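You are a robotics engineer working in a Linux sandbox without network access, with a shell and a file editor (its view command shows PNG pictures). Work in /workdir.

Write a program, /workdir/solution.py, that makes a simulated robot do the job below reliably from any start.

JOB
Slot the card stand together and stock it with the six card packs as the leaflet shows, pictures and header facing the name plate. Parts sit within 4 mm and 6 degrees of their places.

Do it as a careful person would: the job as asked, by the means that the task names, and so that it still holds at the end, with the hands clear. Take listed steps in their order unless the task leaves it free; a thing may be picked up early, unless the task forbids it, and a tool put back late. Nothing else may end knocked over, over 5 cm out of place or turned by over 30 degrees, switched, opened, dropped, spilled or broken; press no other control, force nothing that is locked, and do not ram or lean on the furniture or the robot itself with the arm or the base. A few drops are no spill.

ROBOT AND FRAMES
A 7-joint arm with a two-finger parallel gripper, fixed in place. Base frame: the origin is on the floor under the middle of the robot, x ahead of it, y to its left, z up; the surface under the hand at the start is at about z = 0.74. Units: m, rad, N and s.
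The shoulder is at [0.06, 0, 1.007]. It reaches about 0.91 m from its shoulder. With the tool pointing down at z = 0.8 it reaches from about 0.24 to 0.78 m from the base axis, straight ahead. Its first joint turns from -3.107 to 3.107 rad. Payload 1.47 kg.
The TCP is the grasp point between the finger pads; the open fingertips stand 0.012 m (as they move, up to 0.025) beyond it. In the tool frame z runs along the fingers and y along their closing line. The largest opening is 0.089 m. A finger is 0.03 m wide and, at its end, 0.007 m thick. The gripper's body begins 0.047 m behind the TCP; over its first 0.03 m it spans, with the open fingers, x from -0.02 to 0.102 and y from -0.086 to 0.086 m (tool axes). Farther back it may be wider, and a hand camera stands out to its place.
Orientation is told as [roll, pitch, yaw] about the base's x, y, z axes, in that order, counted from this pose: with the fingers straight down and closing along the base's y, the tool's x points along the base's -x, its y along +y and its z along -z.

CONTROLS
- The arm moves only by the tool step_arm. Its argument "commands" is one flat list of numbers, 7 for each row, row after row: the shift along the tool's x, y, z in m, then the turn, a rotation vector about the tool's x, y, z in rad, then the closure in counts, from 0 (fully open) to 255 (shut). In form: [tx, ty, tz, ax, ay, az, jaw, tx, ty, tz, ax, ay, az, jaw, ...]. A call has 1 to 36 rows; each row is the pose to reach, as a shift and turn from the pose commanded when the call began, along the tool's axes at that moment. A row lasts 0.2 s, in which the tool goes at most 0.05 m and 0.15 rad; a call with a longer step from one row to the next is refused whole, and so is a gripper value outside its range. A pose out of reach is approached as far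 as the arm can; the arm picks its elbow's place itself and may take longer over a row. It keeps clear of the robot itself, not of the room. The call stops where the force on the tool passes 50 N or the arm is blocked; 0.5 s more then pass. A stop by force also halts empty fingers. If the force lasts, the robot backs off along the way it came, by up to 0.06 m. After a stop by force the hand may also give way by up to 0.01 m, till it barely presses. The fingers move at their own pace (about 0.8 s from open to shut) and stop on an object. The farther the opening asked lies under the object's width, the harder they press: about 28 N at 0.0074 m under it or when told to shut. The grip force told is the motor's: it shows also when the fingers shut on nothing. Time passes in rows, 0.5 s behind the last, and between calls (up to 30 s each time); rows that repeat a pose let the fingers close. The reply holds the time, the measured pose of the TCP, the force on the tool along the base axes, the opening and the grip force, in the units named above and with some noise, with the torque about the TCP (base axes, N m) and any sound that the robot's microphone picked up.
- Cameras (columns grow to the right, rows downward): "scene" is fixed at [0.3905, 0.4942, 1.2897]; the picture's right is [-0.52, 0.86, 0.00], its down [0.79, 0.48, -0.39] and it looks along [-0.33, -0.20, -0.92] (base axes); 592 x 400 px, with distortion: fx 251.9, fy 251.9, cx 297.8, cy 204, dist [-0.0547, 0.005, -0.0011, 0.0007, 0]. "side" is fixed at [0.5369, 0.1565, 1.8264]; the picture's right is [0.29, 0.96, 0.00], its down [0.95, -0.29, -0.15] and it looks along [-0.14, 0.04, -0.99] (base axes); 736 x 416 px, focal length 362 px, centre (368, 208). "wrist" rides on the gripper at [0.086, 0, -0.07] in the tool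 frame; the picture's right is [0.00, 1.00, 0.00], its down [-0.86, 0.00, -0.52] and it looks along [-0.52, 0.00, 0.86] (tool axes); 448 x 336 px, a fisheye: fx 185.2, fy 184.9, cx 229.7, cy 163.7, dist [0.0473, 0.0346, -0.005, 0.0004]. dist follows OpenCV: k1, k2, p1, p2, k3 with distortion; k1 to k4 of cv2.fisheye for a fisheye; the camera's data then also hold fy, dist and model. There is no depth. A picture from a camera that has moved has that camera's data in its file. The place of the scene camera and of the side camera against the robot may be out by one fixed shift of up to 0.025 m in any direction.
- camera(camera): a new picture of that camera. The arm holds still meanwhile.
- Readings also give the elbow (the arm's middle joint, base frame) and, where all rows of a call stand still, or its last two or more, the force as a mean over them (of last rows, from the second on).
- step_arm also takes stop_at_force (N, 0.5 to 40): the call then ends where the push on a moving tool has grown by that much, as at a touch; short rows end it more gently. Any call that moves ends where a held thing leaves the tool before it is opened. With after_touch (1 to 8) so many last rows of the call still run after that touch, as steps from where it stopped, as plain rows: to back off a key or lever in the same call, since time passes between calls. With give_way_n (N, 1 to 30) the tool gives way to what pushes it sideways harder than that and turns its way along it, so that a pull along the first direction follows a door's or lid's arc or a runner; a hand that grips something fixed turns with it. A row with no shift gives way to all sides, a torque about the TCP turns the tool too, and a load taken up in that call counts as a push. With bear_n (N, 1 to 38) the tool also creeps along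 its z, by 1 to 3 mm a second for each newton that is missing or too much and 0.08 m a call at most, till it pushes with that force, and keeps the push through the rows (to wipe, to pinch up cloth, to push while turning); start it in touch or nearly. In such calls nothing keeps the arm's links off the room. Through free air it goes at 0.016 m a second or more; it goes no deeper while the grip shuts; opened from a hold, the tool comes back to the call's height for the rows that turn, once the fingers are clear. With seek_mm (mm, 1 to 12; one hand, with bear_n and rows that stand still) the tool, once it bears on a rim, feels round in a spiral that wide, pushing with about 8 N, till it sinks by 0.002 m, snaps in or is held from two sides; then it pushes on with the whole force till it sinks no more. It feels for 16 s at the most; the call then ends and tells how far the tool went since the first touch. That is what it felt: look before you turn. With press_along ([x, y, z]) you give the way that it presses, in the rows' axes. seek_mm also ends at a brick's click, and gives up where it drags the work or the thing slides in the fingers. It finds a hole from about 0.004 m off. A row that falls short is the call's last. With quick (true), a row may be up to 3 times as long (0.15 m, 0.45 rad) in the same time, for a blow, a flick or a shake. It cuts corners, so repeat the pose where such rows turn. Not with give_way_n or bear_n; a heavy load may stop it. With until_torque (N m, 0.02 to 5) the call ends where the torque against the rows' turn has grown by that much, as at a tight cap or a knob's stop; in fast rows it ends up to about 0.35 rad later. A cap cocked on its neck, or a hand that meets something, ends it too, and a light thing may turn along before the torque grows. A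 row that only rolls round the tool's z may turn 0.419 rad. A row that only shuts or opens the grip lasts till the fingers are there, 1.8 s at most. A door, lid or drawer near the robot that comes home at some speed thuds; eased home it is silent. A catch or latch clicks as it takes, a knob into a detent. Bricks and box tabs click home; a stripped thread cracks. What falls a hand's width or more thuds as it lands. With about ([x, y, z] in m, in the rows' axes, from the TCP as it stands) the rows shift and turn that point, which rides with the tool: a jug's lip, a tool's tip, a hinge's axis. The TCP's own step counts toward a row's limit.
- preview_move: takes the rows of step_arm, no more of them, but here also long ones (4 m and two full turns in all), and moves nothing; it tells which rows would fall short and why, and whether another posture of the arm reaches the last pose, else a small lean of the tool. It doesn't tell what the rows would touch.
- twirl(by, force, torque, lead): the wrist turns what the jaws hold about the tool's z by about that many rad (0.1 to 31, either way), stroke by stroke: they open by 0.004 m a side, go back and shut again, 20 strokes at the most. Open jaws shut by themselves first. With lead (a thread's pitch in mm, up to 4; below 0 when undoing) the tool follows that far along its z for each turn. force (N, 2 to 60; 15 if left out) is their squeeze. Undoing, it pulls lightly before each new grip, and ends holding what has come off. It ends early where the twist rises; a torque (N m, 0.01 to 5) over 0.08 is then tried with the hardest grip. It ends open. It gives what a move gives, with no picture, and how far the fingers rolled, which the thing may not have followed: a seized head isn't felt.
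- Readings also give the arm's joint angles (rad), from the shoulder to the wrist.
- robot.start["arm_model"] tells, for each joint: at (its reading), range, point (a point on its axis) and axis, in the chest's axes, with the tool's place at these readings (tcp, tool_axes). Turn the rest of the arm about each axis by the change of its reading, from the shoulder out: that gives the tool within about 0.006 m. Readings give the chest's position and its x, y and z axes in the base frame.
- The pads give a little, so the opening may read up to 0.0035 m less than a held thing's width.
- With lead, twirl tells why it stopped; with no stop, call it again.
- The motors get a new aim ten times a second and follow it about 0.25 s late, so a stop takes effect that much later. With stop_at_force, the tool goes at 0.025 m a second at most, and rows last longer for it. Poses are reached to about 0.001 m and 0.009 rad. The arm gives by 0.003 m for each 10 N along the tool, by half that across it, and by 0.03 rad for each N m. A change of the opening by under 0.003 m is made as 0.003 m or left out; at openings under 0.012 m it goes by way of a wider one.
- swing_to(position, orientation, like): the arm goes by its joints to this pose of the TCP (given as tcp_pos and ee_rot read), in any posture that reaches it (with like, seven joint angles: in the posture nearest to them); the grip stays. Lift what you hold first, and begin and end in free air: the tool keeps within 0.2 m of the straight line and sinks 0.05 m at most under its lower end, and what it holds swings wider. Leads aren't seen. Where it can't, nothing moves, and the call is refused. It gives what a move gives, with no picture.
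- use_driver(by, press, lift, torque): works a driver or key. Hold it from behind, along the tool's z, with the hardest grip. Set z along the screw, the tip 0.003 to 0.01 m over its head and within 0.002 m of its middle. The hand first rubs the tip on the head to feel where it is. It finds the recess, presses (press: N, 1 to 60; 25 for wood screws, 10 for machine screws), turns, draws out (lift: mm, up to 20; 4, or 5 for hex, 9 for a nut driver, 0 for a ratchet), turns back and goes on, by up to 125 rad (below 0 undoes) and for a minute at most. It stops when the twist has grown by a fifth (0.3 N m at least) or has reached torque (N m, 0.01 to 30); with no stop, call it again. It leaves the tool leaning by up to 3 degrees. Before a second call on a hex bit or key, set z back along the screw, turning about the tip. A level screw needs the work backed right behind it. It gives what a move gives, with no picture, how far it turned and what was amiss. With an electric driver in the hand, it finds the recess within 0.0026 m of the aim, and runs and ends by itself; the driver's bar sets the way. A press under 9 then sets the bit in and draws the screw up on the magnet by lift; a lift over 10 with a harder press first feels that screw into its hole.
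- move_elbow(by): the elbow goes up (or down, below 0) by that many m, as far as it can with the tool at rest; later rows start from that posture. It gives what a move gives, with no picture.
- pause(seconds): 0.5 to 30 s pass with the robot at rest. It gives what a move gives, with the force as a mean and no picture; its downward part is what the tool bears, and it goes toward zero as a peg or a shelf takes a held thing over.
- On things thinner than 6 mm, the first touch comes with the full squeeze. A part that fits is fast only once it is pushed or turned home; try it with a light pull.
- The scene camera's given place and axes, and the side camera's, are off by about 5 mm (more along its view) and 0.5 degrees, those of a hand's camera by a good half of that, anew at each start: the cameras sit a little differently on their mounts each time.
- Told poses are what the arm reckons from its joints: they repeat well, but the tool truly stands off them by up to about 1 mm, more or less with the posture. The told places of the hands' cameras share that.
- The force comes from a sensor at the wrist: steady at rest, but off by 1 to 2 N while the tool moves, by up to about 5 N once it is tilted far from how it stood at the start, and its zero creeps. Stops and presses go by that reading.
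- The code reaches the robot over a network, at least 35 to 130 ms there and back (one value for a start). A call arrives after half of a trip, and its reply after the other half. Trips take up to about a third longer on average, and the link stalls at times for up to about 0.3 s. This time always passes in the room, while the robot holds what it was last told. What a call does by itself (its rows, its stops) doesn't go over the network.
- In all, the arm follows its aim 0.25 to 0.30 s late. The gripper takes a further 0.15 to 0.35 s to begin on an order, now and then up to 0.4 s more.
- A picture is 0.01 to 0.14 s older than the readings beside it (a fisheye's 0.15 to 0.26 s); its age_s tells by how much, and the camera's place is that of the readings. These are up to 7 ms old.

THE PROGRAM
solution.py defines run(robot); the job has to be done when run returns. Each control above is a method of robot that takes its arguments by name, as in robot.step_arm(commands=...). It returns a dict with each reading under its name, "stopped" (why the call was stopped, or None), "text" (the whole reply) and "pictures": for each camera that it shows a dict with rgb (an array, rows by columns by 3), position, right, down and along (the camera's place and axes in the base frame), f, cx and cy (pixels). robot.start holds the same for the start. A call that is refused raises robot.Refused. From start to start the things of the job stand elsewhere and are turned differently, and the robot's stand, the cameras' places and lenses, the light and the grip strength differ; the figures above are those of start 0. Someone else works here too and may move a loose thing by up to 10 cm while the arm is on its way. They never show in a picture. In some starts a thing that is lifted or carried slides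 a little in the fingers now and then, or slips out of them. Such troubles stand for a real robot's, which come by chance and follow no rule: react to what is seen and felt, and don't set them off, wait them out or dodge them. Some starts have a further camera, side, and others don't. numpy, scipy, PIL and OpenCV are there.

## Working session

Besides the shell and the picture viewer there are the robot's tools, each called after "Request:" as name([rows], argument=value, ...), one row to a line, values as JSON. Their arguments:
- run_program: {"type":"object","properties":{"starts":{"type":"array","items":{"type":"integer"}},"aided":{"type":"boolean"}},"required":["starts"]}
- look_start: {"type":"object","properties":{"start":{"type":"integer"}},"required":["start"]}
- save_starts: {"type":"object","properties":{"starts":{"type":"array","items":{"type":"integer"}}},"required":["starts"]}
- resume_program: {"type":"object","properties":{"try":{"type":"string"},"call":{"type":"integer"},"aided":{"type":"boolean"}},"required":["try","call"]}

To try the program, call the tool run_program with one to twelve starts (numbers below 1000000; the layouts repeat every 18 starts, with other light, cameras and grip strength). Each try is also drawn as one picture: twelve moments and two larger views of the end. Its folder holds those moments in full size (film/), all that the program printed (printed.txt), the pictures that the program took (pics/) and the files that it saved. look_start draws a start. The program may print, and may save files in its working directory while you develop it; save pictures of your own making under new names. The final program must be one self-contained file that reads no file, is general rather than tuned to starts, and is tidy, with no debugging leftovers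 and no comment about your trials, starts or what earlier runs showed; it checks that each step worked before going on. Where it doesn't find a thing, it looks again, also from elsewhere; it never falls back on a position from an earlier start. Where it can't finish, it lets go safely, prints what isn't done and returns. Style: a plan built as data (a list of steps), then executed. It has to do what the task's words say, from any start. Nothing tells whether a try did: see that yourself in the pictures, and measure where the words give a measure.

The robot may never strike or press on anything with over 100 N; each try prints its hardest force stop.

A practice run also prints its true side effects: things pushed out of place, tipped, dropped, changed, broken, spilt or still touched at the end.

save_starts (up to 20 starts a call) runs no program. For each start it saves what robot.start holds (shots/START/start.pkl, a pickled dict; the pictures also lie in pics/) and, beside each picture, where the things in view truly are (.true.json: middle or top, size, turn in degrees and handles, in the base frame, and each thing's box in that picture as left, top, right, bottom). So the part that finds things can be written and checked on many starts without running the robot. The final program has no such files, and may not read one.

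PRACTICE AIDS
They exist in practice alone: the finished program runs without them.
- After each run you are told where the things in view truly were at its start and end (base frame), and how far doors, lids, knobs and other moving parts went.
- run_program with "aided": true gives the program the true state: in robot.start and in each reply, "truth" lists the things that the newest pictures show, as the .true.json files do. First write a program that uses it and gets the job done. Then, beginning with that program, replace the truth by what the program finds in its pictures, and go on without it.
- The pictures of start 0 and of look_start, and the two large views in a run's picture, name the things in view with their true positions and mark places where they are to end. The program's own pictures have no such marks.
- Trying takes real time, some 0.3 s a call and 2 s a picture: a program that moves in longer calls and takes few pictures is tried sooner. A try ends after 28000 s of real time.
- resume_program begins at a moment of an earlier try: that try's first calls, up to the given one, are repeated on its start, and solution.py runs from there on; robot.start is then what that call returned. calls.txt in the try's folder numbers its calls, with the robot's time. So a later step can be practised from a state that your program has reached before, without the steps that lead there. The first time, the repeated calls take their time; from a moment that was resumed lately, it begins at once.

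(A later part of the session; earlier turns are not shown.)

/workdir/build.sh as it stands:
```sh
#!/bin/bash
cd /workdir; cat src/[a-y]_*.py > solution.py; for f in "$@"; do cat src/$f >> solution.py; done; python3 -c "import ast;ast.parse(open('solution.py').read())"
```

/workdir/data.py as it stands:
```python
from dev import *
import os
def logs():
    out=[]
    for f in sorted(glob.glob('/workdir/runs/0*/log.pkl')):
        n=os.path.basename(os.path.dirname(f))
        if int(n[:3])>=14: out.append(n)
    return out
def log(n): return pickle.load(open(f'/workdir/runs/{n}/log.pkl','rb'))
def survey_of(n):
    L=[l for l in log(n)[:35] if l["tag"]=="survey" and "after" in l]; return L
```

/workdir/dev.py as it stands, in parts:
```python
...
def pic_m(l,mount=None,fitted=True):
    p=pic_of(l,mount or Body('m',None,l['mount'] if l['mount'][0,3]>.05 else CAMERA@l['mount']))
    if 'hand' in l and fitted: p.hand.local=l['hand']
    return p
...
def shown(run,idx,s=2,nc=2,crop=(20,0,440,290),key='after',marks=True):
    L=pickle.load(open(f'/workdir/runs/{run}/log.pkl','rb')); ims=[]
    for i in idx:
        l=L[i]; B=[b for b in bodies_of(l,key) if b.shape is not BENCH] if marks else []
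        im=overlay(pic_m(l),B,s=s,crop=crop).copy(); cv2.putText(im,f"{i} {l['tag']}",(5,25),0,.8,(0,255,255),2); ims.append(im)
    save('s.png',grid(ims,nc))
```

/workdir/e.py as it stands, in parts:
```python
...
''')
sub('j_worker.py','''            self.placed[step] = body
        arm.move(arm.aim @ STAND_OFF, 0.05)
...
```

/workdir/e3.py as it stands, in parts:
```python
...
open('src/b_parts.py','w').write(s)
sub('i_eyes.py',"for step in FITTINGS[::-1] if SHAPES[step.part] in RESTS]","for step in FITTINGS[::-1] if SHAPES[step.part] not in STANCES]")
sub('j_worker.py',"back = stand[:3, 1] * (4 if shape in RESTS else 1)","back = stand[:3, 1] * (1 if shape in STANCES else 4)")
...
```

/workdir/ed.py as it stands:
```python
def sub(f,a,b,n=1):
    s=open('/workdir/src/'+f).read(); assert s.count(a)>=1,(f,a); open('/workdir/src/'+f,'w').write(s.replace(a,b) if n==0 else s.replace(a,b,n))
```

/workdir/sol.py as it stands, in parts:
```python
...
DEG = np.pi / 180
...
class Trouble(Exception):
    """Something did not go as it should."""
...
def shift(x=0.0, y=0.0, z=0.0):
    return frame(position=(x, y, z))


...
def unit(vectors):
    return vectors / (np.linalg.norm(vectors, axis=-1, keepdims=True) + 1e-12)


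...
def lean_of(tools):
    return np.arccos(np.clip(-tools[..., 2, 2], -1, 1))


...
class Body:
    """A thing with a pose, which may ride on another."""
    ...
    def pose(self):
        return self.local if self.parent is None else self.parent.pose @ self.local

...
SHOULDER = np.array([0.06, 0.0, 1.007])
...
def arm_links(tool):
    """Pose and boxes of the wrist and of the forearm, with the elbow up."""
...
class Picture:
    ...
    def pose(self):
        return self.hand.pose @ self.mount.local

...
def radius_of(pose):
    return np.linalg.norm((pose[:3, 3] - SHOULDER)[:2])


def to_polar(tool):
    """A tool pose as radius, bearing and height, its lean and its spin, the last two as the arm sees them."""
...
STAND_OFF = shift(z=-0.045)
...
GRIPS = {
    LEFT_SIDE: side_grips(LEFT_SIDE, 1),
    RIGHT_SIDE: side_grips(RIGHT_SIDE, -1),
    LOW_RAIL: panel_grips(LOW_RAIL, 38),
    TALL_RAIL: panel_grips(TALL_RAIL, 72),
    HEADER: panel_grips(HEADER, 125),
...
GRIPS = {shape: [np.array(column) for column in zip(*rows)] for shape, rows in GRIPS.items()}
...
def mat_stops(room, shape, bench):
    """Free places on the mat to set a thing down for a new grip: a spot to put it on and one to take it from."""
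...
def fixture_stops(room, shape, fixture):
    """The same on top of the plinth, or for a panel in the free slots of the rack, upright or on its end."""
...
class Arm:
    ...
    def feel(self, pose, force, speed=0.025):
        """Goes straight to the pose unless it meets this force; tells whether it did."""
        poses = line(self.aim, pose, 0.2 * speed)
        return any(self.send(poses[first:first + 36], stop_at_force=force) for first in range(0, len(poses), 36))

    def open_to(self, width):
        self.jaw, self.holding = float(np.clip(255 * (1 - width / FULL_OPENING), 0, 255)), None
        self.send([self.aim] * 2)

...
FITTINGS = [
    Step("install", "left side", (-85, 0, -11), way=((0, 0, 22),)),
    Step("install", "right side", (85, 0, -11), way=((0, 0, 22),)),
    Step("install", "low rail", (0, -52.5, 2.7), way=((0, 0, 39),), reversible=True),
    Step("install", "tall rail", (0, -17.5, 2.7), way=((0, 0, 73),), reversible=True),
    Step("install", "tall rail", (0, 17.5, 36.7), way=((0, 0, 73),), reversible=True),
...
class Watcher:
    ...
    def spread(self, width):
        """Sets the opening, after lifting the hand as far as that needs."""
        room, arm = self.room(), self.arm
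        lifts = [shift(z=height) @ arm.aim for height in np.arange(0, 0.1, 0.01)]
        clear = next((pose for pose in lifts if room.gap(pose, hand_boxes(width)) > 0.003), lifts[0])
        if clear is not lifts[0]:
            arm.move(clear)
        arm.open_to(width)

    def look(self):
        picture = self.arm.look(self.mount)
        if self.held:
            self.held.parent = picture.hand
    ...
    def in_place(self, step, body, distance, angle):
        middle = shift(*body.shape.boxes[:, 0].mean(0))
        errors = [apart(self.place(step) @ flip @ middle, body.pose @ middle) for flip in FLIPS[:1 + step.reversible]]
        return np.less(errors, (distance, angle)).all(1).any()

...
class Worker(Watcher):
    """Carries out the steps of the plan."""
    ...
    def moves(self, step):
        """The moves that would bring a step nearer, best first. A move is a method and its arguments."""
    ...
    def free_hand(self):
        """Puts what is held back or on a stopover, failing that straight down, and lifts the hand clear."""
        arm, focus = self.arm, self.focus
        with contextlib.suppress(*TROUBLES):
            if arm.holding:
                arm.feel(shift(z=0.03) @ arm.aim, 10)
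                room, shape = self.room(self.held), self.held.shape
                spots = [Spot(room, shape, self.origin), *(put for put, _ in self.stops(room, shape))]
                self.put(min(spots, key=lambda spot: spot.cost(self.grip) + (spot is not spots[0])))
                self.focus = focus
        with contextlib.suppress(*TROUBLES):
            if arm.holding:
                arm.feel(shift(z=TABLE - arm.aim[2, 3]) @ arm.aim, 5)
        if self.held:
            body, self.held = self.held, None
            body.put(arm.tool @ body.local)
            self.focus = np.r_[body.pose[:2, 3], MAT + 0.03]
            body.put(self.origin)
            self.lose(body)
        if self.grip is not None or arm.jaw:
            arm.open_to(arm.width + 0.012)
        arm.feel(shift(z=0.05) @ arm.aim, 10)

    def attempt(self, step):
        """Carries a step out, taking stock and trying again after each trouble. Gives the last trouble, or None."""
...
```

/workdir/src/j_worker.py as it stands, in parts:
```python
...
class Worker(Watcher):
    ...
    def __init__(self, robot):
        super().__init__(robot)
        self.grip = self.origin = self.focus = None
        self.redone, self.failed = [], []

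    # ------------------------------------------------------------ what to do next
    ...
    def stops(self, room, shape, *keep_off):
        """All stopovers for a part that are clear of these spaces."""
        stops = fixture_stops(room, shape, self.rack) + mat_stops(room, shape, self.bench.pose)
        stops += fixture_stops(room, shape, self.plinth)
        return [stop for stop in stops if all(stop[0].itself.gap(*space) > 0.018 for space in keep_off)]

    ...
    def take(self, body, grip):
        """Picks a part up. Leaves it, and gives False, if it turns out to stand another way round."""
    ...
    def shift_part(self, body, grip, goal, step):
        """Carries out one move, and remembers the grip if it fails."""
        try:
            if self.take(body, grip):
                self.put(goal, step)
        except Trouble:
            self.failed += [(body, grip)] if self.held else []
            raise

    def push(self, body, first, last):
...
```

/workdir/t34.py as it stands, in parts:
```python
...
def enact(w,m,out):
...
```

```bash
cd /workdir && python3 - <<'E'
from ed import sub
sub('j_worker.py','''        self.redone, self.failed = [], []
''','''        self.redone, self.failed, self.unreached = [], [], []
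''')
sub('j_worker.py','''        """All stopovers for a part that are clear of these spaces."""
        stops = fixture_stops(room, shape, self.rack) + mat_stops(room, shape, self.bench.pose)
        stops += fixture_stops(room, shape, self.plinth)
''','''        """All stopovers for a part that are clear of these spaces. Poses that the hand has not got to cost more."""
        stops = fixture_stops(room, shape, self.rack) + mat_stops(room, shape, self.bench.pose)
        stops += fixture_stops(room, shape, self.plinth)
        for (put, _), tool in itertools.product(stops, self.unreached):
            put.guess += 3 * (np.abs(put.tools - tool).max((1, 2)) < 0.1)
''')
sub('j_worker.py','''        """Carries out one move, and remembers the grip if it fails."""
        try:
            if self.take(body, grip):
                self.put(goal, step)
        except Trouble:
            self.failed += [(body, grip)] if self.held else []
            raise
''','''        """Carries out one move, and remembers the grip and the goal if it fails."""
        try:
            if self.take(body, grip):
                self.put(goal, step)
        except Trouble:
            self.failed += [(body, grip)] if self.held else []
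            self.unreached += [goal.tools[grip]] if self.arm.holding else []
            raise
''')
E
cat t34.py | head -50; python3 mkresume.py 057_start55 77; grep -n "" runs/057_start55/detail.txt | sed -n 120,135p | cut -c1-200
```

```text
# planner dry run for dropped parts
from t3 import world
from dev import *
import time
print({k:len(v[0]) for k,v in zip('l r low tall head shelf pack'.split(),GRIPS.values())})
def setup(i,upto):
    w=Worker.__new__(Worker); w.things,_=world(i); w.bench,_,w.rack=w.things[:3]; w.plinth=[b for b in w.things if b.name=='plinth'][0]; w.placed={}; w.failed=[]
    for st in FITTINGS[:upto]:
        b=[b for b in w.things if b.name==st.part and b not in w.placed.values()][0]; b.put(w.place(st),w.plinth); w.placed[st]=b
    return w
def enact(w,m,out):
    f,b,*a=m; L=lambda T:int(lean_of(T)/DEG+.5)
    if f.__name__=='push':
        first,last=a; d=(last-first)[:3,3]; pr=False; b.put(shift(*d-.008*unit(d)*(not pr))@b.pose); out.append(f'PUSH {pr} {d.round(2)} lean {L(first)} at {first[:3,3].round(3)}'); return
    g,goal,fin=a
    out.append(f"{b.name[:3]} w{GRIPS[b.shape][1][g]*1000:.0f} {L(b.pose@GRIPS[b.shape][0][g])}>{L(goal.tools[g])}"+('' if fin else f' to {fmt(inverse(w.bench.pose)@goal.pose)[:2].round()}'))
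    b.put(goal.pose,w.plinth if fin else None)
    if fin: w.placed[fin]=b
    return fin
def solve(w,st):
    out=[]
    for hop in range(10):
        m=next(filter(None,w.moves(st)),None)
        if m is None: return out+['FAIL']
        if enact(w,m,out): return out
    return out+['LOOP']
def gathered(w):
    out=[]
    def advance(*moves):
        for m in filter(None,itertools.chain(*moves)): enact(w,m,out); return True
    w.advance=advance; w.gather(); return out
if __name__=='__main__':
  rng=np.random.default_rng(int(sys.argv[1]))
  for j,k in enumerate(eval(sys.argv[2])):
    i=rng.integers(18); w=setup(i,k); st=FITTINGS[k]; b=[b for b in w.things if b.name==st.part and b not in w.placed.values()][0]
    room=w.room(b)
    for _ in range(1000):
        t=rng.random(); c=t*w.plinth.pose[:3,3]+(1-t)*b.pose[:3,3]+rng.normal(size=3)*.06
        lie=LIES[b.shape][rng.integers(1,3)]
        if b.shape is SHELF and rng.random()<.5: lie=turn(Y,147*DEG)
        T=flat(c[0],c[1],0,rng.random()*7)@lie@shift(*-b.shape.boxes[:,0].mean(0)); T=shift(z=MAT-lowest(T,b.shape.boxes))@T
        if room.gap(shift(z=.003)@T,b.shape.boxes)>.002 and np.abs((inverse(w.bench.pose)@T)[:2,3]/(.39,.28)).max()<.9: break
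    if len(sys.argv)>3 and j not in eval(sys.argv[3]): continue
    b.put(T); t=time.time(); print(i,st.part,fmt(inverse(w.bench.pose)@T)[:3].round(),(lie[2,:3]).round(1),solve(w,st),f'{time.time()-t:.0f}s',flush=True)
['257 641.6 s camera\n']
120:  >> 621.8 ['heard: thud'] None
121:** t623 #75 TROUBLE test drop tall rail z1.014
122:   at ['attempt', 'install', 'advance', 'shift_part', 'shift_part', 'put', 'go']
123:** lose tall rail
124:  feel False 0.5 -0.1 -0.6 -0.2 -0.1 0.0 | 0.0 -0.3 -0.7
125:adjust 3 #78 0.4 -0.5 -9.6 0.1 0.1 0.2 rack:0.99 left:0.88 righ:0.88 head:0.92 plin:0.94 stra:0.92 stra:0.96 sunf:0.99 sunf:0.97 rose:0.92 rose:0.97 shel:0.97 shel:0.96 shel:0.97 low :0.94 tall:0.
126:  find tall rail True 3 0.99/353 2s [ 240.8  453.8  748.9   39.6 -103.  -102.5] sound 0.94
127:adjust 3 #78 0.4 -0.5 -9.6 0.1 0.1 0.2 rack:0.99 left:0.88 righ:0.87 head:0.92 plin:0.94 stra:0.93 stra:0.96 sunf:0.99 sunf:0.97 rose:0.92 rose:0.97 shel:0.97 shel:0.96 shel:0.97 low :0.94 tall:0.
128:** move tall rail aside w72 lean 35>55
129:78 t655 take tall rail 0.93/198 d[0.8 0.2 0.4 -0.1 -0.1 0.0] hand[-1.8 -1.2 0.9] header:0.90
130:  feel False 0.1 -0.2 -0.1 -0.1 -0.1 0.3 | -1.0 0.5 -0.6
131:79 t661 take tall rail 0.97/265 d[0.0 0.2 -0.6 -0.3 -0.2 -0.1] hand[-1.7 -1.6 0.9] shelf:0.87
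132:  feel False 0.1 0.0 0.4 -0.1 -0.1 0.3 | -1.0 0.2 -1.0
133:  >> 671.1 ["out of reach, approached as far as the arm can: row 3 (row 3: the arm would meet the robot's body; short by 0.009 m and 0.0 rad)"] None
134:** t671 #80 TROUBLE a move stopped: it fell short tall rail z0.945
135:   at ['attempt', 'install', 'advance', 'shift_part', 'shift_part', 'put', 'go', 'go', 'follow']
```

```bash
cd /workdir && sed -i 's/w.placed={}; w.failed=\[\]/w.placed={}; w.failed=[]; w.unreached=[]/' t34.py; grep -o "'name': '[a-z ]*'\|'placed': True" src/z_resume.py | tr '\n' ' '; echo; printf '\nPLAN = [Step("survey"), *FITTINGS[:5]]\n' > src/z_short.py; ./build.sh z_dev.py z_resume.py z_short.py
```

```text
'name': 'bench' 'name': 'leaflet' 'name': 'rack' 'name': 'left side' 'placed': True 'name': 'right side' 'placed': True 'name': 'header' 'name': 'plinth' 'name': 'strawberry pack' 'name': 'strawberry pack' 'name': 'sunflower pack' 'name': 'sunflower pack' 'name': 'rose pack' 'name': 'rose pack' 'name': 'shelf' 'name': 'shelf' 'name': 'shelf' 'name': 'low rail' 'placed': True 'name': 'tall rail' 'placed': True 'name': 'tall rail' 
```

Request:
resume_program(try="057_start55", call=257, aided=true)

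```text
start 55: the program ran to its end; ended at 1537 s after 323 calls; force stops 0; side effects: stand sunflower2 on the floor; picture: runs/058_start55/film.png
truly, at the start (base frame, m): stand plinth middle [0.249, 0.343, 0.755], turned -141.0 degrees; stepped side middle [0.088, 0.597, 0.824], turned -131.0 degrees; stepped side middle [0.129, 0.644, 0.824], turned -131.0 degrees; low rail middle [-0.002, 0.494, 0.771], turned -41.0 degrees; tall rail middle [0.027, 0.528, 0.788], turned -41.0 degrees; tall rail middle [0.057, 0.562, 0.788], turned -41.0 degrees; header panel middle [0.162, 0.682, 0.814], turned -41.0 degrees; divided shelf middle [0.514, 0.302, 0.772], turned -38.0 degrees; strawberry card pack middle [0.371, 0.253, 0.784], turned -38.0 degrees; strawberry card pack middle [0.448, 0.076, 0.784], turned 82.0 degrees; divided shelf middle [0.588, 0.32, 0.772], turned -46.0 degrees; sunflower card pack middle [0.474, 0.241, 0.784], turned -125.0 degrees; sunflower card pack middle [0.34, 0.178, 0.784], turned -13.0 degrees; divided shelf middle [0.349, 0.566, 0.772], turned -40.0 degrees; rose card pack middle [0.536, 0.172, 0.784], turned 120.0 degrees; rose card pack middle [0.612, 0.392, 0.784], turned 148.0 degrees
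truly, at the end (base frame, m): stand plinth middle [0.265, 0.25, 0.755], turned 156.0 degrees; stepped side middle [0.339, 0.217, 0.825], turned 156.0 degrees; stepped side middle [0.191, 0.283, 0.825], turned 156.0 degrees; low rail middle [0.287, 0.298, 0.786], turned -24.0 degrees; tall rail middle [0.272, 0.266, 0.803], turned -24.0 degrees; tall rail middle [-0.021, 0.594, 0.76], turned -131.0 degrees; header panel middle [0.164, 0.684, 0.814], turned -41.0 degrees; divided shelf middle [0.514, 0.302, 0.772], turned -38.0 degrees; strawberry card pack middle [0.346, 0.128, 0.784], turned -1.0 degrees; strawberry card pack middle [0.448, 0.076, 0.784], turned 82.0 degrees; divided shelf middle [0.588, 0.32, 0.772], turned -46.0 degrees; sunflower card pack middle [0.474, 0.241, 0.784], turned -125.0 degrees; sunflower card pack middle [0.253, -0.003, 0.01], turned -68.0 degrees; divided shelf middle [0.349, 0.566, 0.772], turned -40.0 degrees; rose card pack middle [0.536, 0.172, 0.784], turned 120.0 degrees; rose card pack middle [0.612, 0.392, 0.784], turned 148.0 degrees
Stopped at: install tall rail, because no tall rail can be taken.
Not in place: tall rail, header, shelf, shelf, shelf, rose pack, rose pack, sunflower pack, sunflower pack, strawberry pack, strawberry pack
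move tall rail aside w72 lean 35>55; t669 #2 TROUBLE a move stopped: it fell short tall rail z0.927; move tall rail aside w72 lean 35>55; t736 #9 TROUBLE a move stopped: it fell short tall rail z0.935; move tall rail aside w72 lean 35>55; t801 #16 TROUBLE a move stopped: it fell short tall rail z0.927; move tall rail aside w72 lean 26>64; t858 #23 TROUBLE the part slipped out of the fingers tall rail z0.779; lose tall rail; move tall rail aside w72 lean 12>12; move tall rail aside w72 lean 35>55; t987 #38 TROUBLE the fingers met something on their way to the tall rail tall rail z0.855; lose tall rail; t1149 #57 TROUBLE no tall rail can be taken None z1.032; lose strawberry pack; lose sunflower pack; t1332 #76 TROUBLE no tall rail can be taken None z1.031 | worst 1.0
```

View /workdir/runs/058_start55/film.png

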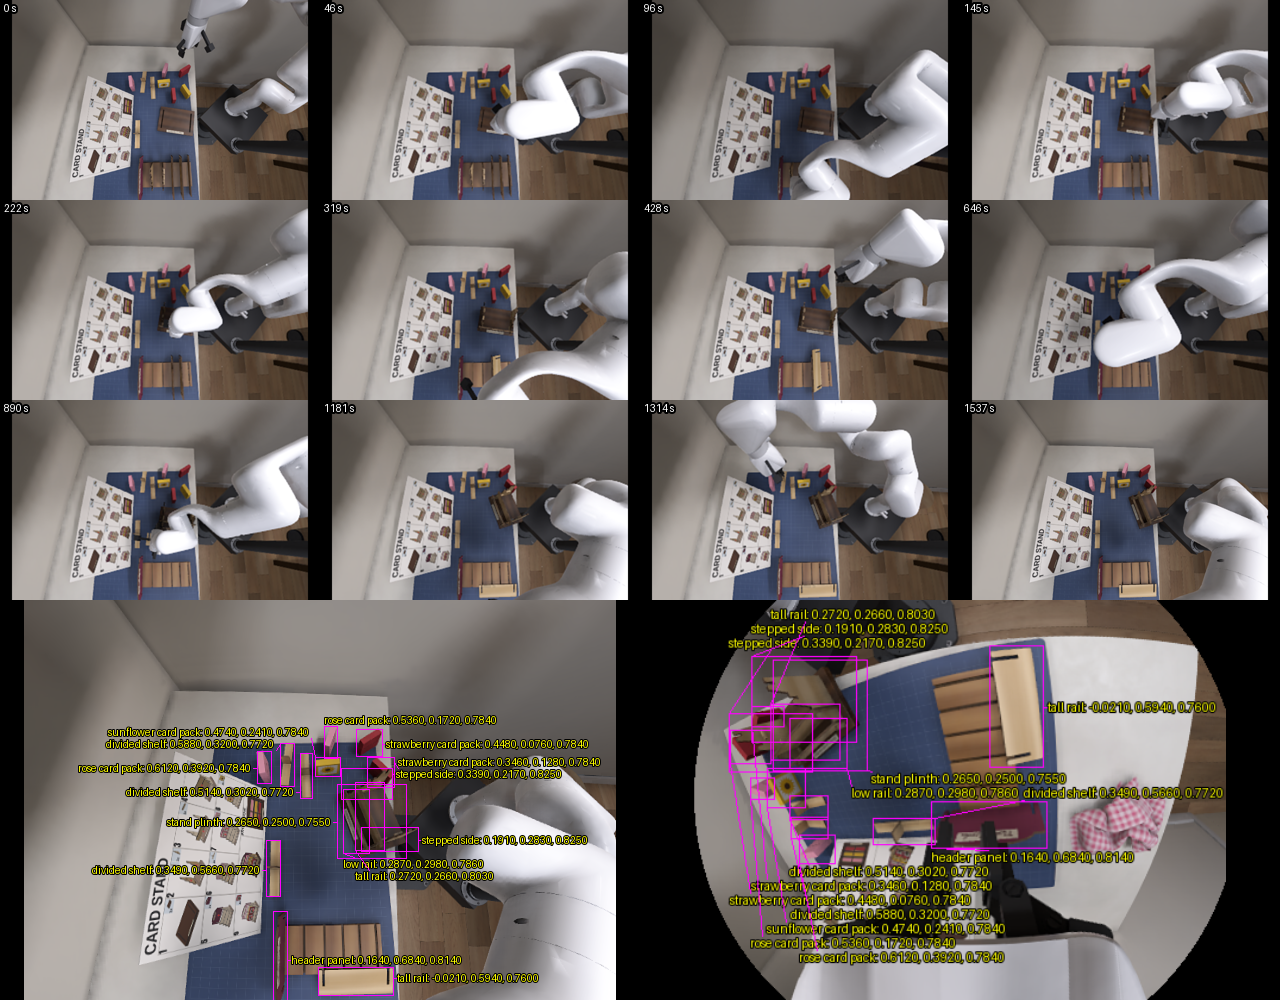

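```bash
cd /workdir && cat > t96.py <<'E'
from data import *
for n in ('057_start55','058_start55'):
    L=log(n); last={}
    for i,l in enumerate(L):
        for k,t in enumerate(l['truth'] or []):
            if 'plinth' in t['name'] or 'sunflower' in t['name']:
                key=t.get('id',t['name']); c=np.array(t['centre'])
                if all(np.linalg.norm(c-o)>.004 for o in last.get(key,[])): print(n,i,l['tag'],l['t'],key,c,t['yaw']); last.setdefault(key,[]).append(c)
E
python3 t96.py; grep -n "\*\*\|>>" runs/058_start55/detail.txt | cut -c1-260
```

```text
057_start55 0 survey 1.8 stand plinth [0.249 0.343 0.755] -141.0
057_start55 0 survey 1.8 sunflower card pack [0.474 0.241 0.784] -125.0
057_start55 0 survey 1.8 sunflower card pack [0.34  0.178 0.784] -13.0
058_start55 0 take 652.8 stand plinth [0.249 0.343 0.755] -141.0
058_start55 0 take 652.8 sunflower card pack [0.474 0.241 0.784] -125.0
058_start55 0 take 652.8 sunflower card pack [0.34  0.178 0.784] -13.0
058_start55 38 take_stock 1001.9 stand plinth [0.269 0.349 0.755] -136.0
058_start55 45 take_stock 1058.7 stand plinth [0.265 0.25  0.755] 156.0
058_start55 45 take_stock 1058.7 sunflower card pack [ 0.253 -0.003  0.01 ] -68.0
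1:  >> 642.6 [] None
2:** move tall rail aside w72 lean 35>55
7:  >> 669.3 ["out of reach, approached as far as the arm can: row 4 (row 4: the arm would meet the robot's body; short by 0.009 m and 0.0 rad)"] None
8:** t669 #2 TROUBLE a move stopped: it fell short tall rail z0.927
12:  >> 684.3 ["stopped in row 8: the force on the tool changed by as much as was asked; the commanded pose now lies on the row's line, as far along as the tool got"] stopped in row 8: the force on the tool changed by as much as was asked; the commanded pose n
18:** move tall rail aside w72 lean 35>55
23:** t736 #9 TROUBLE a move stopped: it fell short tall rail z0.935
32:** move tall rail aside w72 lean 35>55
37:** t801 #16 TROUBLE a move stopped: it fell short tall rail z0.927
46:** move tall rail aside w72 lean 26>64
50:  >> 858.3 ['stopped in row 3: the held thing left the tool; the commanded pose is now the measured one'] stopped in row 3: the held thing left the tool; the commanded pose is now the measured one
51:** t858 #23 TROUBLE the part slipped out of the fingers tall rail z0.779
53:** lose tall rail
58:** move tall rail aside w72 lean 12>12
66:** move tall rail aside w72 lean 35>55
85:  >> 986.7 ['the forearm leant on something, up to 24 N', 'stops so far: 1', 'stopped in row 7: the arm was blocked (forearm on something outside); the commanded pose is now the measured one'] stopped in row 7: the arm was blocked (forearm on something outs
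87:** t987 #38 TROUBLE the fingers met something on their way to the tall rail tall rail z0.855
89:** lose tall rail
90:  >> 988.3 ['stops so far: 1'] None
91:  >> 990.5 ['out of reach, approached as far as the arm can: row 8 (row 8: joint 1 at its end (1 is at the shoulder); short by 0.006 m and 0.0 rad)', 'stops so far: 1'] None
96:  >> 1058.7 ['heard: thud', 'stops so far: 1'] None
100:** t1149 #57 TROUBLE no tall rail can be taken None z1.032
102:  >> 1180.7 ['heard: thud', 'stops so far: 1'] None
103:  >> 1183.1 ['out of reach, approached as far as the arm can: row 9 (row 9: the arm is stretched; short by 0.006 m and 0.0 rad)', 'stops so far: 1'] None
106:** lose strawberry pack
107:** lose sunflower pack
120:** t1332 #76 TROUBLE no tall rail can be taken None z1.031
```

```bash
cd /workdir && cat > t97.py <<'E'
from data import *
def rb(T):
    s=(T[:3,3]-SHOULDER)*(1,1,0); return np.linalg.norm(s)-.35*unit(s)@T[:3,2]
L=log('058_start55')
for i,l in enumerate(L[:60]):
    T=pic_m(l,fitted=False).hand.pose; print(i,l['tag'],round(l['t']),np.round(l['q'],2),'lean',round(lean_of(T)/DEG),'r',round(radius_of(T),2),'z',T[2,3].round(2),'rb',round(rb(T),3))
E
python3 t97.py; sed -n 66,100p runs/058_start55/detail.txt | cut -c1-200; sed -n '395,470p' runs/058_start55/calls.txt | head -0; tail -5 runs/058_start55/calls.txt
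```

```text
0 take 653 [1.06 1.09 0.09 0.83 0.14 1.79 0.38] lean 35 r 0.57 z 0.81 rb 0.747
1 take 658 [1.07 0.99 0.09 1.12 0.16 1.6  0.36] lean 35 r 0.54 z 0.77 rb 0.721
2 measure_load 681 [ 1.33  0.98 -0.38  1.11  0.48  1.71  0.2 ] lean 35 r 0.54 z 0.8 rb 0.719
3 put 688 [ 1.24  1.12 -0.34  0.8   0.48  1.85  0.24] lean 35 r 0.57 z 0.81 rb 0.748
4 take_stock 699 [ 1.77  0.19 -0.73  1.87  0.29  1.2   1.72] lean 9 r 0.5 z 0.96 rb 0.514
5 take_stock 704 [ 1.67  0.26 -0.54  1.75  0.13  1.31 -0.09] lean 8 r 0.5 z 0.96 rb 0.551
6 take_stock 709 [ 1.62  0.16 -0.34  1.87 -0.11  1.17 -1.85] lean 9 r 0.5 z 0.96 rb 0.516
7 take 720 [ 1.3   1.13 -0.47  0.83  0.56  1.86  0.2 ] lean 35 r 0.56 z 0.81 rb 0.746
8 take 726 [ 1.41  1.07 -0.52  1.09  0.6   1.71  0.14] lean 35 r 0.54 z 0.77 rb 0.722
9 measure_load 748 [ 1.23  0.96 -0.19  1.11  0.35  1.68  0.26] lean 35 r 0.54 z 0.8 rb 0.72
10 put 754 [ 1.17  1.1  -0.17  0.83  0.34  1.81  0.3 ] lean 35 r 0.57 z 0.81 rb 0.747
11 take_stock 764 [ 1.49  0.23 -0.41  1.78  0.21  1.28  1.24] lean 9 r 0.51 z 0.96 rb 0.542
12 take_stock 769 [ 1.4   0.23 -0.21  1.75 -0.    1.3  -0.61] lean 8 r 0.5 z 0.96 rb 0.552
13 take_stock 773 [ 1.31  0.04 -0.02  2.02 -0.17  1.05 -2.28] lean 9 r 0.49 z 0.96 rb 0.474
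14 take 785 [ 1.24  1.1  -0.32  0.84  0.45  1.83  0.24] lean 35 r 0.57 z 0.81 rb 0.745
15 take 790 [ 1.32  1.03 -0.37  1.1   0.49  1.68  0.18] lean 35 r 0.54 z 0.77 rb 0.722
16 measure_load 812 [ 1.32  0.98 -0.37  1.1   0.47  1.71  0.2 ] lean 35 r 0.54 z 0.8 rb 0.72
17 put 819 [ 1.25  1.13 -0.36  0.8   0.49  1.85  0.23] lean 35 r 0.57 z 0.81 rb 0.748
18 take_stock 831 [ 1.95  0.07 -0.88  2.02  0.24  1.06  2.23] lean 9 r 0.49 z 0.96 rb 0.474
19 take_stock 836 [ 1.79  0.29 -0.7   1.74  0.23  1.32  0.45] lean 8 r 0.5 z 0.96 rb 0.551
20 take_stock 840 [ 1.65  0.23 -0.44  1.78 -0.02  1.25 -1.38] lean 9 r 0.51 z 0.96 rb 0.542
21 take 851 [ 1.24  0.83 -0.17  1.27  0.28  1.49  0.28] lean 26 r 0.56 z 0.81 rb 0.694
22 take 857 [ 1.26  0.82 -0.16  1.39  0.29  1.37  0.27] lean 26 r 0.54 z 0.77 rb 0.678
23 take_stock 869 [ 1.46  0.14 -0.4   1.81  0.21  1.26  1.78] lean 9 r 0.5 z 0.99 rb 0.516
24 take_stock 873 [ 1.42  0.22 -0.25  1.69  0.05  1.38 -0.04] lean 8 r 0.5 z 0.99 rb 0.55
25 take_stock 877 [ 1.32  0.13 -0.02  1.82 -0.16  1.25 -1.83] lean 9 r 0.5 z 0.99 rb 0.514
26 take 889 [ 1.52  0.38 -0.29  2.11  0.    0.49  0.52] lean 12 r 0.54 z 0.81 rb 0.481
27 take 894 [ 1.47  0.5  -0.25  2.08  0.05  0.39  0.5 ] lean 12 r 0.55 z 0.77 rb 0.488
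28 measure_load 907 [ 1.21  0.37  0.13  2.07  0.06  0.9  -2.7 ] lean 12 r 0.46 z 0.8 rb 0.528
29 put 913 [ 1.19  0.36  0.15  2.03  0.05  0.94 -2.69] lean 12 r 0.47 z 0.81 rb 0.535
30 take 925 [ 1.39  0.87 -0.26  1.25  0.37  1.64  0.21] lean 35 r 0.52 z 0.81 rb 0.702
31 take 930 [ 1.44  0.85 -0.28  1.41  0.4   1.52  0.19] lean 35 r 0.5 z 0.77 rb 0.68
32 measure_load 942 [ 2.16  0.4  -0.51  2.12 -1.58  0.52  2.31] lean 55 r 0.58 z 0.85 rb 0.366
33 measure_load 950 [ 2.08  0.38 -0.4   2.13 -1.6   0.56  2.31] lean 55 r 0.58 z 0.86 rb 0.364
34 measure_load 957 [ 2.06  0.38 -0.38  2.13 -1.63  0.58  2.34] lean 56 r 0.58 z 0.86 rb 0.361
35 measure_load 965 [ 2.04  0.38 -0.35  2.14 -1.66  0.61  2.37] lean 57 r 0.58 z 0.85 rb 0.357
36 put 972 [ 2.08  0.32 -0.3   2.22 -1.66  0.69  2.41] lean 58 r 0.55 z 0.86 rb 0.336
37 take 983 [ 3.06 -1.08 -1.82  2.23  0.05  0.35 -1.58] lean 60 r 0.55 z 0.87 rb 0.389
38 take_stock 1002 [ 1.51  0.48  0.19  1.36 -0.24  1.27 -2.25] lean 9 r 0.62 z 0.99 rb 0.599
39 take_stock 1006 [ 1.61  0.78 -0.03  0.83 -0.03  1.67 -0.59] lean 9 r 0.63 z 0.99 rb 0.677
40 take_stock 1010 [ 1.66  0.76 -0.3   0.89  0.32  1.62  1.23] lean 8 r 0.64 z 0.99 rb 0.668
41 take_stock 1023 [ 1.76  0.42 -0.32  1.48  0.25  1.18  2.54] lean 8 r 0.61 z 0.99 rb 0.576
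42 take_stock 1026 [ 1.53  0.76 -0.    0.86  0.09  1.64  0.96] lean 8 r 0.63 z 0.99 rb 0.672
43 take_stock 1031 [ 1.48  0.78  0.28  0.85 -0.27  1.66 -0.88] lean 8 r 0.63 z 0.99 rb 0.673
44 take_stock 1036 [ 1.45  0.4   0.22  1.48 -0.21  1.17 -2.57] lean 8 r 0.61 z 0.99 rb 0.575
45 take_stock 1059 [ 0.68 -0.92 -0.1   2.71  0.05  1.03 -0.72] lean 19 r 0.3 z 1.01 rb 0.191
46 take_stock 1062 [ 0.15 -0.67  0.1   2.63  0.26  0.83  0.48] lean 22 r 0.36 z 1.0 rb 0.239
47 take_stock 1065 [ 0.22  0.23  0.07  1.61  0.17  1.33 -0.09] lean 11 r 0.54 z 1.02 rb 0.543
48 take_stock 1068 [ 0.58  0.12  0.3   1.79 -0.27  1.21  0.16] lean 13 r 0.52 z 1.01 rb 0.501
49 take_stock 1073 [0.75 0.13 0.52 1.75 0.   1.18 0.01] lean 7 r 0.53 z 1.03 rb 0.5
50 take_stock 1077 [ 0.98 -0.1   0.76  2.02 -0.19  1.01  0.09] lean 17 r 0.5 z 1.02 rb 0.428
51 take_stock 1111 [ 0.64 -0.25 -0.11  2.13  0.14  1.31 -2.37] lean 10 r 0.39 z 1.03 rb 0.406
52 take_stock 1120 [ 0.17 -0.08  0.13  1.97  0.09  1.24  2.2 ] lean 4 r 0.46 z 1.02 rb 0.453
53 take_stock 1123 [ 0.4   0.74  0.11  0.85 -0.06  1.94  2.2 ] lean 22 r 0.56 z 1.0 rb 0.689
54 take_stock 1132 [ 0.49  0.76  0.44  0.84 -0.29  1.9  -2.06] lean 18 r 0.57 z 1.01 rb 0.682
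55 take_stock 1139 [ 1.46  0.72 -0.1   0.84 -0.05  1.87  2.17] lean 18 r 0.58 z 1.02 rb 0.674
56 take_stock 1149 [ 1.42  0.73  0.38  0.82 -0.26  1.81 -2.1 ] lean 10 r 0.6 z 1.03 rb 0.661
57 take_stock 1187 [ 1.56  0.75  0.14  0.89 -0.21  1.61 -1.28] lean 9 r 0.64 z 0.99 rb 0.669
58 take_stock 1191 [ 1.58  0.75 -0.08  0.87  0.1   1.65  0.55] lean 8 r 0.63 z 0.99 rb 0.673
59 take_stock 1195 [ 1.8   0.5  -0.43  1.35  0.36  1.3   2.19] lean 8 r 0.62 z 0.99 rb 0.599
** move tall rail aside w72 lean 35>55
30 t925 take tall rail 0.94/335 d[-0.2 0.3 -0.5 0.1 -0.2 -0.0] hand[-0.8 -0.9 1.0] 
  feel False 0.1 -0.3 0.1 -0.3 -0.3 0.0 | -1.0 0.4 -0.6
31 t930 take tall rail 0.96/246 d[-0.6 0.1 0.9 0.3 -0.2 -0.1] hand[-0.1 -2.4 0.5] 
  feel False -0.6 0.3 -0.3 -0.0 -0.2 0.4 | -0.7 0.4 -1.1
32 t942 measure_load tall rail 0.92/247 d[-0.2 -0.1 0.1 0.0 0.1 -0.1] hand[-0.2 -0.5 0.2] left side:0.20,tall rail:0.09
  feel True 13.8 -0.2 -9.4 -0.2 -0.0 0.1 | -0.1 -2.2 1.4
  feel False 0.0 0.3 -0.3 -0.2 0.0 0.0 | 0.0 -1.8 0.2
33 t950 measure_load tall rail 0.93/249 d[0.0 -0.4 0.0 -0.0 0.0 -1.0] hand[0.1 -0.5 0.2] left side:0.29,low rail:0.78,tall rail:0.09
  feel True 13.6 -0.1 -9.2 0.1 0.3 -0.0 | 0.3 -1.6 0.9
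  feel False 0.4 0.5 0.1 -0.0 -0.1 -0.0 | -0.4 -1.3 0.5
34 t957 measure_load tall rail 0.98/252 d[0.1 -0.1 -0.0 0.0 -0.1 -0.9] hand[1.1 -0.7 1.3] 
  feel True 13.6 0.4 -9.1 0.1 -0.1 -0.1 | 0.1 -1.4 0.0
  feel False 0.6 0.1 -0.5 0.2 0.0 -0.1 | 0.3 -1.8 0.6
35 t965 measure_load tall rail 0.97/252 d[0.1 -0.3 -0.0 -0.0 -0.0 -1.0] hand[1.3 -0.7 1.3] 
  feel True 5.5 -0.0 -2.1 0.1 0.1 0.0 | 0.8 -1.4 1.2
36 t972 put tall rail 0.96/313 d[0.5 4.0 -0.1 0.8 -0.2 2.1] hand[1.8 -0.8 1.5] 
move tall rail final w5 lean 60>30
37 t983 take tall rail 0.99/132 d[-1.1 -0.6 -1.1 -0.4 0.0 -0.3] hand[1.4 0.0 2.0] 
  >> 986.7 ['the forearm leant on something, up to 24 N', 'stops so far: 1', 'stopped in row 7: the arm was blocked (forearm on something outside); the commanded pose is now the measured one'] stopped
  feel True 0.1 -0.6 -5.2 -0.2 -0.4 -0.3 | -2.7 0.0 -0.5
** t987 #38 TROUBLE the fingers met something on their way to the tall rail tall rail z0.855
   at ['attempt', 'install', 'advance', 'shift_part', 'shift_part', 'take']
** lose tall rail
  >> 988.3 ['stops so far: 1'] None
  >> 990.5 ['out of reach, approached as far as the arm can: row 8 (row 8: joint 1 at its end (1 is at the shoulder); short by 0.006 m and 0.0 rad)', 'stops so far: 1'] None
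  feel True -13.6 -0.2 6.9 -0.2 -0.4 -0.3 | -3.1 0.3 -0.5
adjust 3 #41 0.4 -0.5 -9.6 0.1 0.1 0.2 rack:0.94 left:0.43 righ:0.33 head:0.92 plin:0.44 stra:0.75 stra:0.00 sunf:0.90 sunf:0.00 rose:0.87 rose:0.00 shel:0.65 shel:0.74 shel:0.88 low :0.68 tall:0.66
  find tall rail False 3 0.69/108 7s [ 290.3  371.9  813.2 -104.1   19.8  -60. ] sound 0.61
  find tall rail False 7 0.65/162 16s [377.1 386.  783.3 -59.7   9.2 125. ] sound 0.61
  >> 1058.7 ['heard: thud', 'stops so far: 1'] None
  find tall rail False 13 0.63/191 29s [252.4 241.5 763.8 -89.2  20.3 -15.3] sound 0.59
  find tall rail False 19 0.64/396 41s [258.1 257.3 779.9  31.5 131.6  99.5] sound 0.63
adjust 19 #57 0.4 -0.5 -9.6 0.1 0.1 0.2 rack:0.95 left:0.18 righ:0.39 head:0.89 plin:0.20 stra:0.40 stra:0.93 sunf:0.91 sunf:0.40 rose:0.92 rose:0.92 shel:0.92 shel:0.95 shel:0.95 low :0.35 tall:0.25
** t1149 #57 TROUBLE no tall rail can be taken None z1.032
576 1502.7 s move_elbow
577 1502.8 s camera
578 1534.2 s step_arm
579 1536.4 s step_arm
580 1537.4 s step_arm
```

```bash
cd /workdir && awk '$2>975 && $2<1066' runs/058_start55/calls.txt | tr '\n' ';'; cat > t98.py <<'E'
from data import *
L=log('058_start55')
for i in range(36,48):
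    print(i,L[i]['t'],[(t['name'][:12],t['centre'],t['yaw'],t['tilt']) for t in L[i]['truth'] if 'plinth' in t['name'] or 'tall' in t['name'] or 'straw' in t['name']])
shown('058_start55',[37,38,44,45],s=1,nc=2,crop=None,marks=False)
E
python3 t98.py
```

```text
423 978.7 s step_arm;424 980.0 s move_elbow;425 982.4 s step_arm;426 983.3 s move_elbow;427 983.3 s camera;428 984.6 s step_arm;429 986.7 s step_arm;430 988.3 s step_arm;431 990.5 s step_arm;432 992.3 s step_arm;433 995.1 s step_arm;434 998.2 s swing_to;435 1001.9 s step_arm;436 1001.9 s camera;437 1005.9 s step_arm;438 1006.0 s camera;439 1010.2 s step_arm;440 1010.2 s camera;441 1021.5 s step_arm;442 1022.6 s move_elbow;443 1022.7 s camera;444 1026.5 s step_arm;445 1026.8 s camera;446 1031.0 s step_arm;447 1031.0 s camera;448 1034.8 s step_arm;449 1036.0 s move_elbow;450 1036.1 s camera;451 1058.7 s step_arm;452 1058.7 s camera;453 1062.5 s step_arm;454 1062.6 s camera;455 1065.2 s step_arm;456 1065.3 s camera;36 971.6 [('stand plinth', [0.249, 0.343, 0.755], -141.0, 0), ('tall rail', [0.238, 0.357, 0.803], 39.0, 0), ('tall rail', [0.089, 0.599, 0.85], -131.0, 90), ('strawberry c', [0.371, 0.253, 0.784], -38.0, 0), ('strawberry c', [0.448, 0.076, 0.784], 82.0, 0)]
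37 983.3 [('stand plinth', [0.249, 0.343, 0.755], -141.0, 0), ('tall rail', [0.238, 0.357, 0.803], 39.0, 0), ('tall rail', [0.089, 0.599, 0.85], -131.0, 90), ('strawberry c', [0.371, 0.253, 0.784], -38.0, 0), ('strawberry c', [0.448, 0.076, 0.784], 82.0, 0)]
38 1001.9 [('stand plinth', [0.269, 0.349, 0.755], -136.0, 0), ('tall rail', [0.257, 0.362, 0.803], 44.0, 0), ('tall rail', [0.058, 0.633, 0.932], -133.0, 23), ('strawberry c', [0.371, 0.253, 0.784], -38.0, 0), ('strawberry c', [0.448, 0.076, 0.784], 82.0, 0)]
39 1005.9 [('stand plinth', [0.269, 0.349, 0.755], -136.0, 0), ('tall rail', [0.257, 0.362, 0.803], 44.0, 0), ('tall rail', [0.068, 0.612, 0.932], 123.0, 22), ('strawberry c', [0.371, 0.253, 0.784], -38.0, 0), ('strawberry c', [0.448, 0.076, 0.784], 82.0, 0)]
40 1010.2 [('stand plinth', [0.269, 0.349, 0.755], -136.0, 0), ('tall rail', [0.257, 0.362, 0.803], 44.0, 0), ('tall rail', [0.055, 0.631, 0.931], 12.0, 23), ('strawberry c', [0.371, 0.253, 0.784], -38.0, 0), ('strawberry c', [0.448, 0.076, 0.784], 82.0, 0)]
41 1022.6 [('stand plinth', [0.269, 0.349, 0.755], -136.0, 0), ('tall rail', [0.257, 0.362, 0.803], 44.0, 0), ('tall rail', [0.066, 0.629, 0.931], -65.0, 23), ('strawberry c', [0.371, 0.253, 0.784], -38.0, 0), ('strawberry c', [0.448, 0.076, 0.784], 82.0, 0)]
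42 1026.5 [('stand plinth', [0.269, 0.349, 0.755], -136.0, 0), ('tall rail', [0.257, 0.362, 0.803], 44.0, 0), ('tall rail', [0.053, 0.62, 0.931], 34.0, 23), ('strawberry c', [0.371, 0.253, 0.784], -38.0, 0), ('strawberry c', [0.448, 0.076, 0.784], 82.0, 0)]
43 1031.0 [('stand plinth', [0.269, 0.349, 0.755], -136.0, 0), ('tall rail', [0.257, 0.362, 0.803], 44.0, 0), ('tall rail', [0.069, 0.62, 0.932], 146.0, 23), ('strawberry c', [0.371, 0.253, 0.784], -38.0, 0), ('strawberry c', [0.448, 0.076, 0.784], 82.0, 0)]
44 1036.0 [('stand plinth', [0.269, 0.349, 0.755], -136.0, 0), ('tall rail', [0.257, 0.362, 0.803], 44.0, 0), ('tall rail', [0.057, 0.629, 0.931], -115.0, 23), ('strawberry c', [0.371, 0.253, 0.784], -38.0, 0), ('strawberry c', [0.448, 0.076, 0.784], 82.0, 0)]
45 1058.7 [('stand plinth', [0.265, 0.25, 0.755], 156.0, 0), ('tall rail', [0.267, 0.264, 0.809], -27.0, 6), ('tall rail', [0.31, 0.187, 0.953], 82.0, 50), ('strawberry c', [0.346, 0.128, 0.784], -1.0, 0), ('strawberry c', [0.448, 0.076, 0.784], 82.0, 0)]
46 1062.5 [('stand plinth', [0.265, 0.25, 0.755], 156.0, 0), ('tall rail', [0.272, 0.266, 0.803], -24.0, 0), ('tall rail', [0.415, 0.132, 0.945], -36.0, 46), ('strawberry c', [0.346, 0.128, 0.784], -1.0, 0), ('strawberry c', [0.448, 0.076, 0.784], 82.0, 0)]
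47 1065.2 [('stand plinth', [0.265, 0.25, 0.755], 156.0, 0), ('tall rail', [0.272, 0.266, 0.803], -24.0, 0), ('tall rail', [0.55, 0.195, 0.96], 13.0, 31), ('strawberry c', [0.346, 0.128, 0.784], -1.0, 0), ('strawberry c', [0.448, 0.076, 0.784], 82.0, 0)]
```

View /workdir/v/s.png

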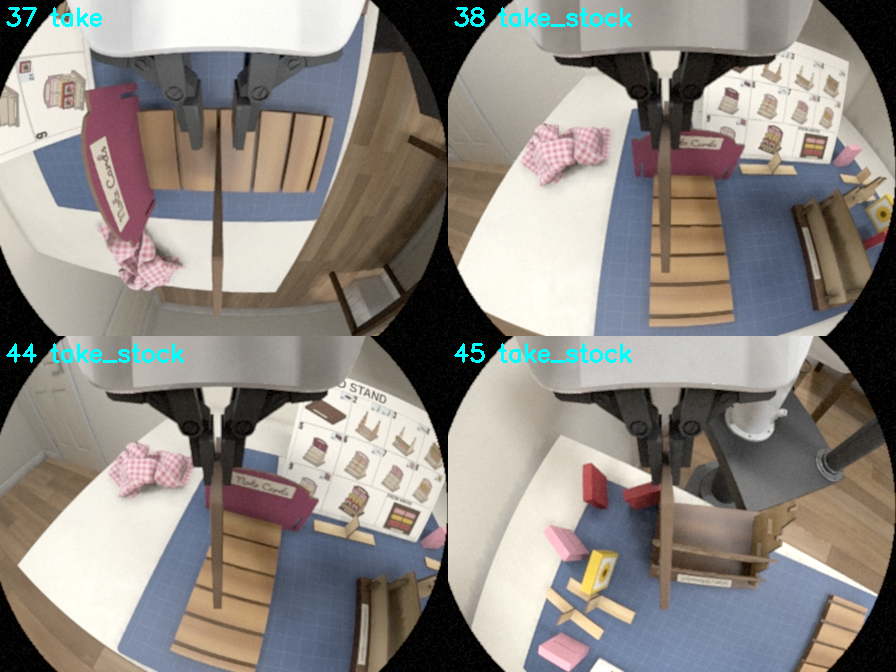

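```bash
cd /workdir && python3 - <<'E'
from ed import sub
sub('i_eyes.py','''        arm.open_to(width)

    def look''','''        arm.open_to(width)
        if arm.reading["grip_force"] > 8:
            raise Trouble("something is caught between the fingers")

    def look''')
sub('j_worker.py','''        arm.feel(shift(z=0.05) @ arm.aim, 10)

    def attempt''','''        arm.feel(arm.aim @ STAND_OFF, 10)

    def attempt''')
E
cat > t99.py <<'E'
from t34 import *
from data import log
import sol
def rb(T):
    s=(T[:3,3]-SHOULDER)*(1,1,0); return np.linalg.norm(s)-.35*unit(s)@T[:3,2]
L=log('058_start55'); print([round(l['width'],4) for l in L[33:42]])
def state(l):
    w=Worker.__new__(Worker); st=l.get('after') or l['before']; w.things=[Body(s['name'],getattr(sol,s['shape']),s['pose'].copy()) for s in st]
    w.bench=w.things[0]; w.rack,w.plinth=(next(b for b in w.things if b.name==k) for k in ('rack','plinth')); w.placed={}; w.failed=[]; w.unreached=[]
    for s,b in zip(st,w.things):
        if s['parent']=='rack': b.put(b.pose,w.rack)
    for f in FITTINGS:
        for s,b in zip(st,w.things):
            if s['placed'] and b.name==f.part and w.in_place(f,b,.01,.2): w.placed[f]=b; b.put(b.pose,w.plinth)
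    return w
if __name__=='__main__':
    w=state(L[0])
    for hop in range(6):
        m=next(filter(None,w.moves(FITTINGS[4])),None)
        if m is None: print('FAIL'); break
        if m[0].__name__!='push':
            T=m[3].tools[m[2]]; print('take rb',rb(m[1].pose@GRIPS[m[1].shape][0][m[2]]),'goal',to_polar(T),'rb',rb(T),'wrist',np.linalg.norm((arm_links(T)[0][0][:3,3]-SHOULDER)), arm_links(T)[0][0][:3,3]-SHOULDER)
        out=[]; fin=enact(w,m,out); print(out)
        if fin: break
E
python3 t99.py
```

```text
{'l': 982, 'r': 982, 'low': 910, 'tall': 958, 'head': 838, 'shelf': 1766, 'pack': 2224}
[0.0719, 0.0719, 0.0719, 0.076, 0.0203, 0.0049, 0.0049, 0.0049, 0.0049]
take rb 0.7196618477260874 goal [ 0.485  1.726  0.893 -0.737 -0.615 -0.876] rb 0.30167921755722016 wrist 0.34690208806622913 [-0.146  0.308  0.065]
['tal w72 35>55 to [-215. -231.]']
take rb 0.5984941899019071 goal [ 0.579  1.467  0.913  0.214 -0.151  0.954] rb 0.5268221249302564 wrist 0.4898314168534332 [0.082 0.463 0.137]
['tal w5 15>15 to [-287.  -91.]']
take rb 0.40312207198436933 goal [ 0.388  1.022  0.878  0.175  0.493 -0.341] rb 0.5528761247056038 wrist 0.4562777618550936 [0.258 0.356 0.122]
['tal w5 60>30']
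```

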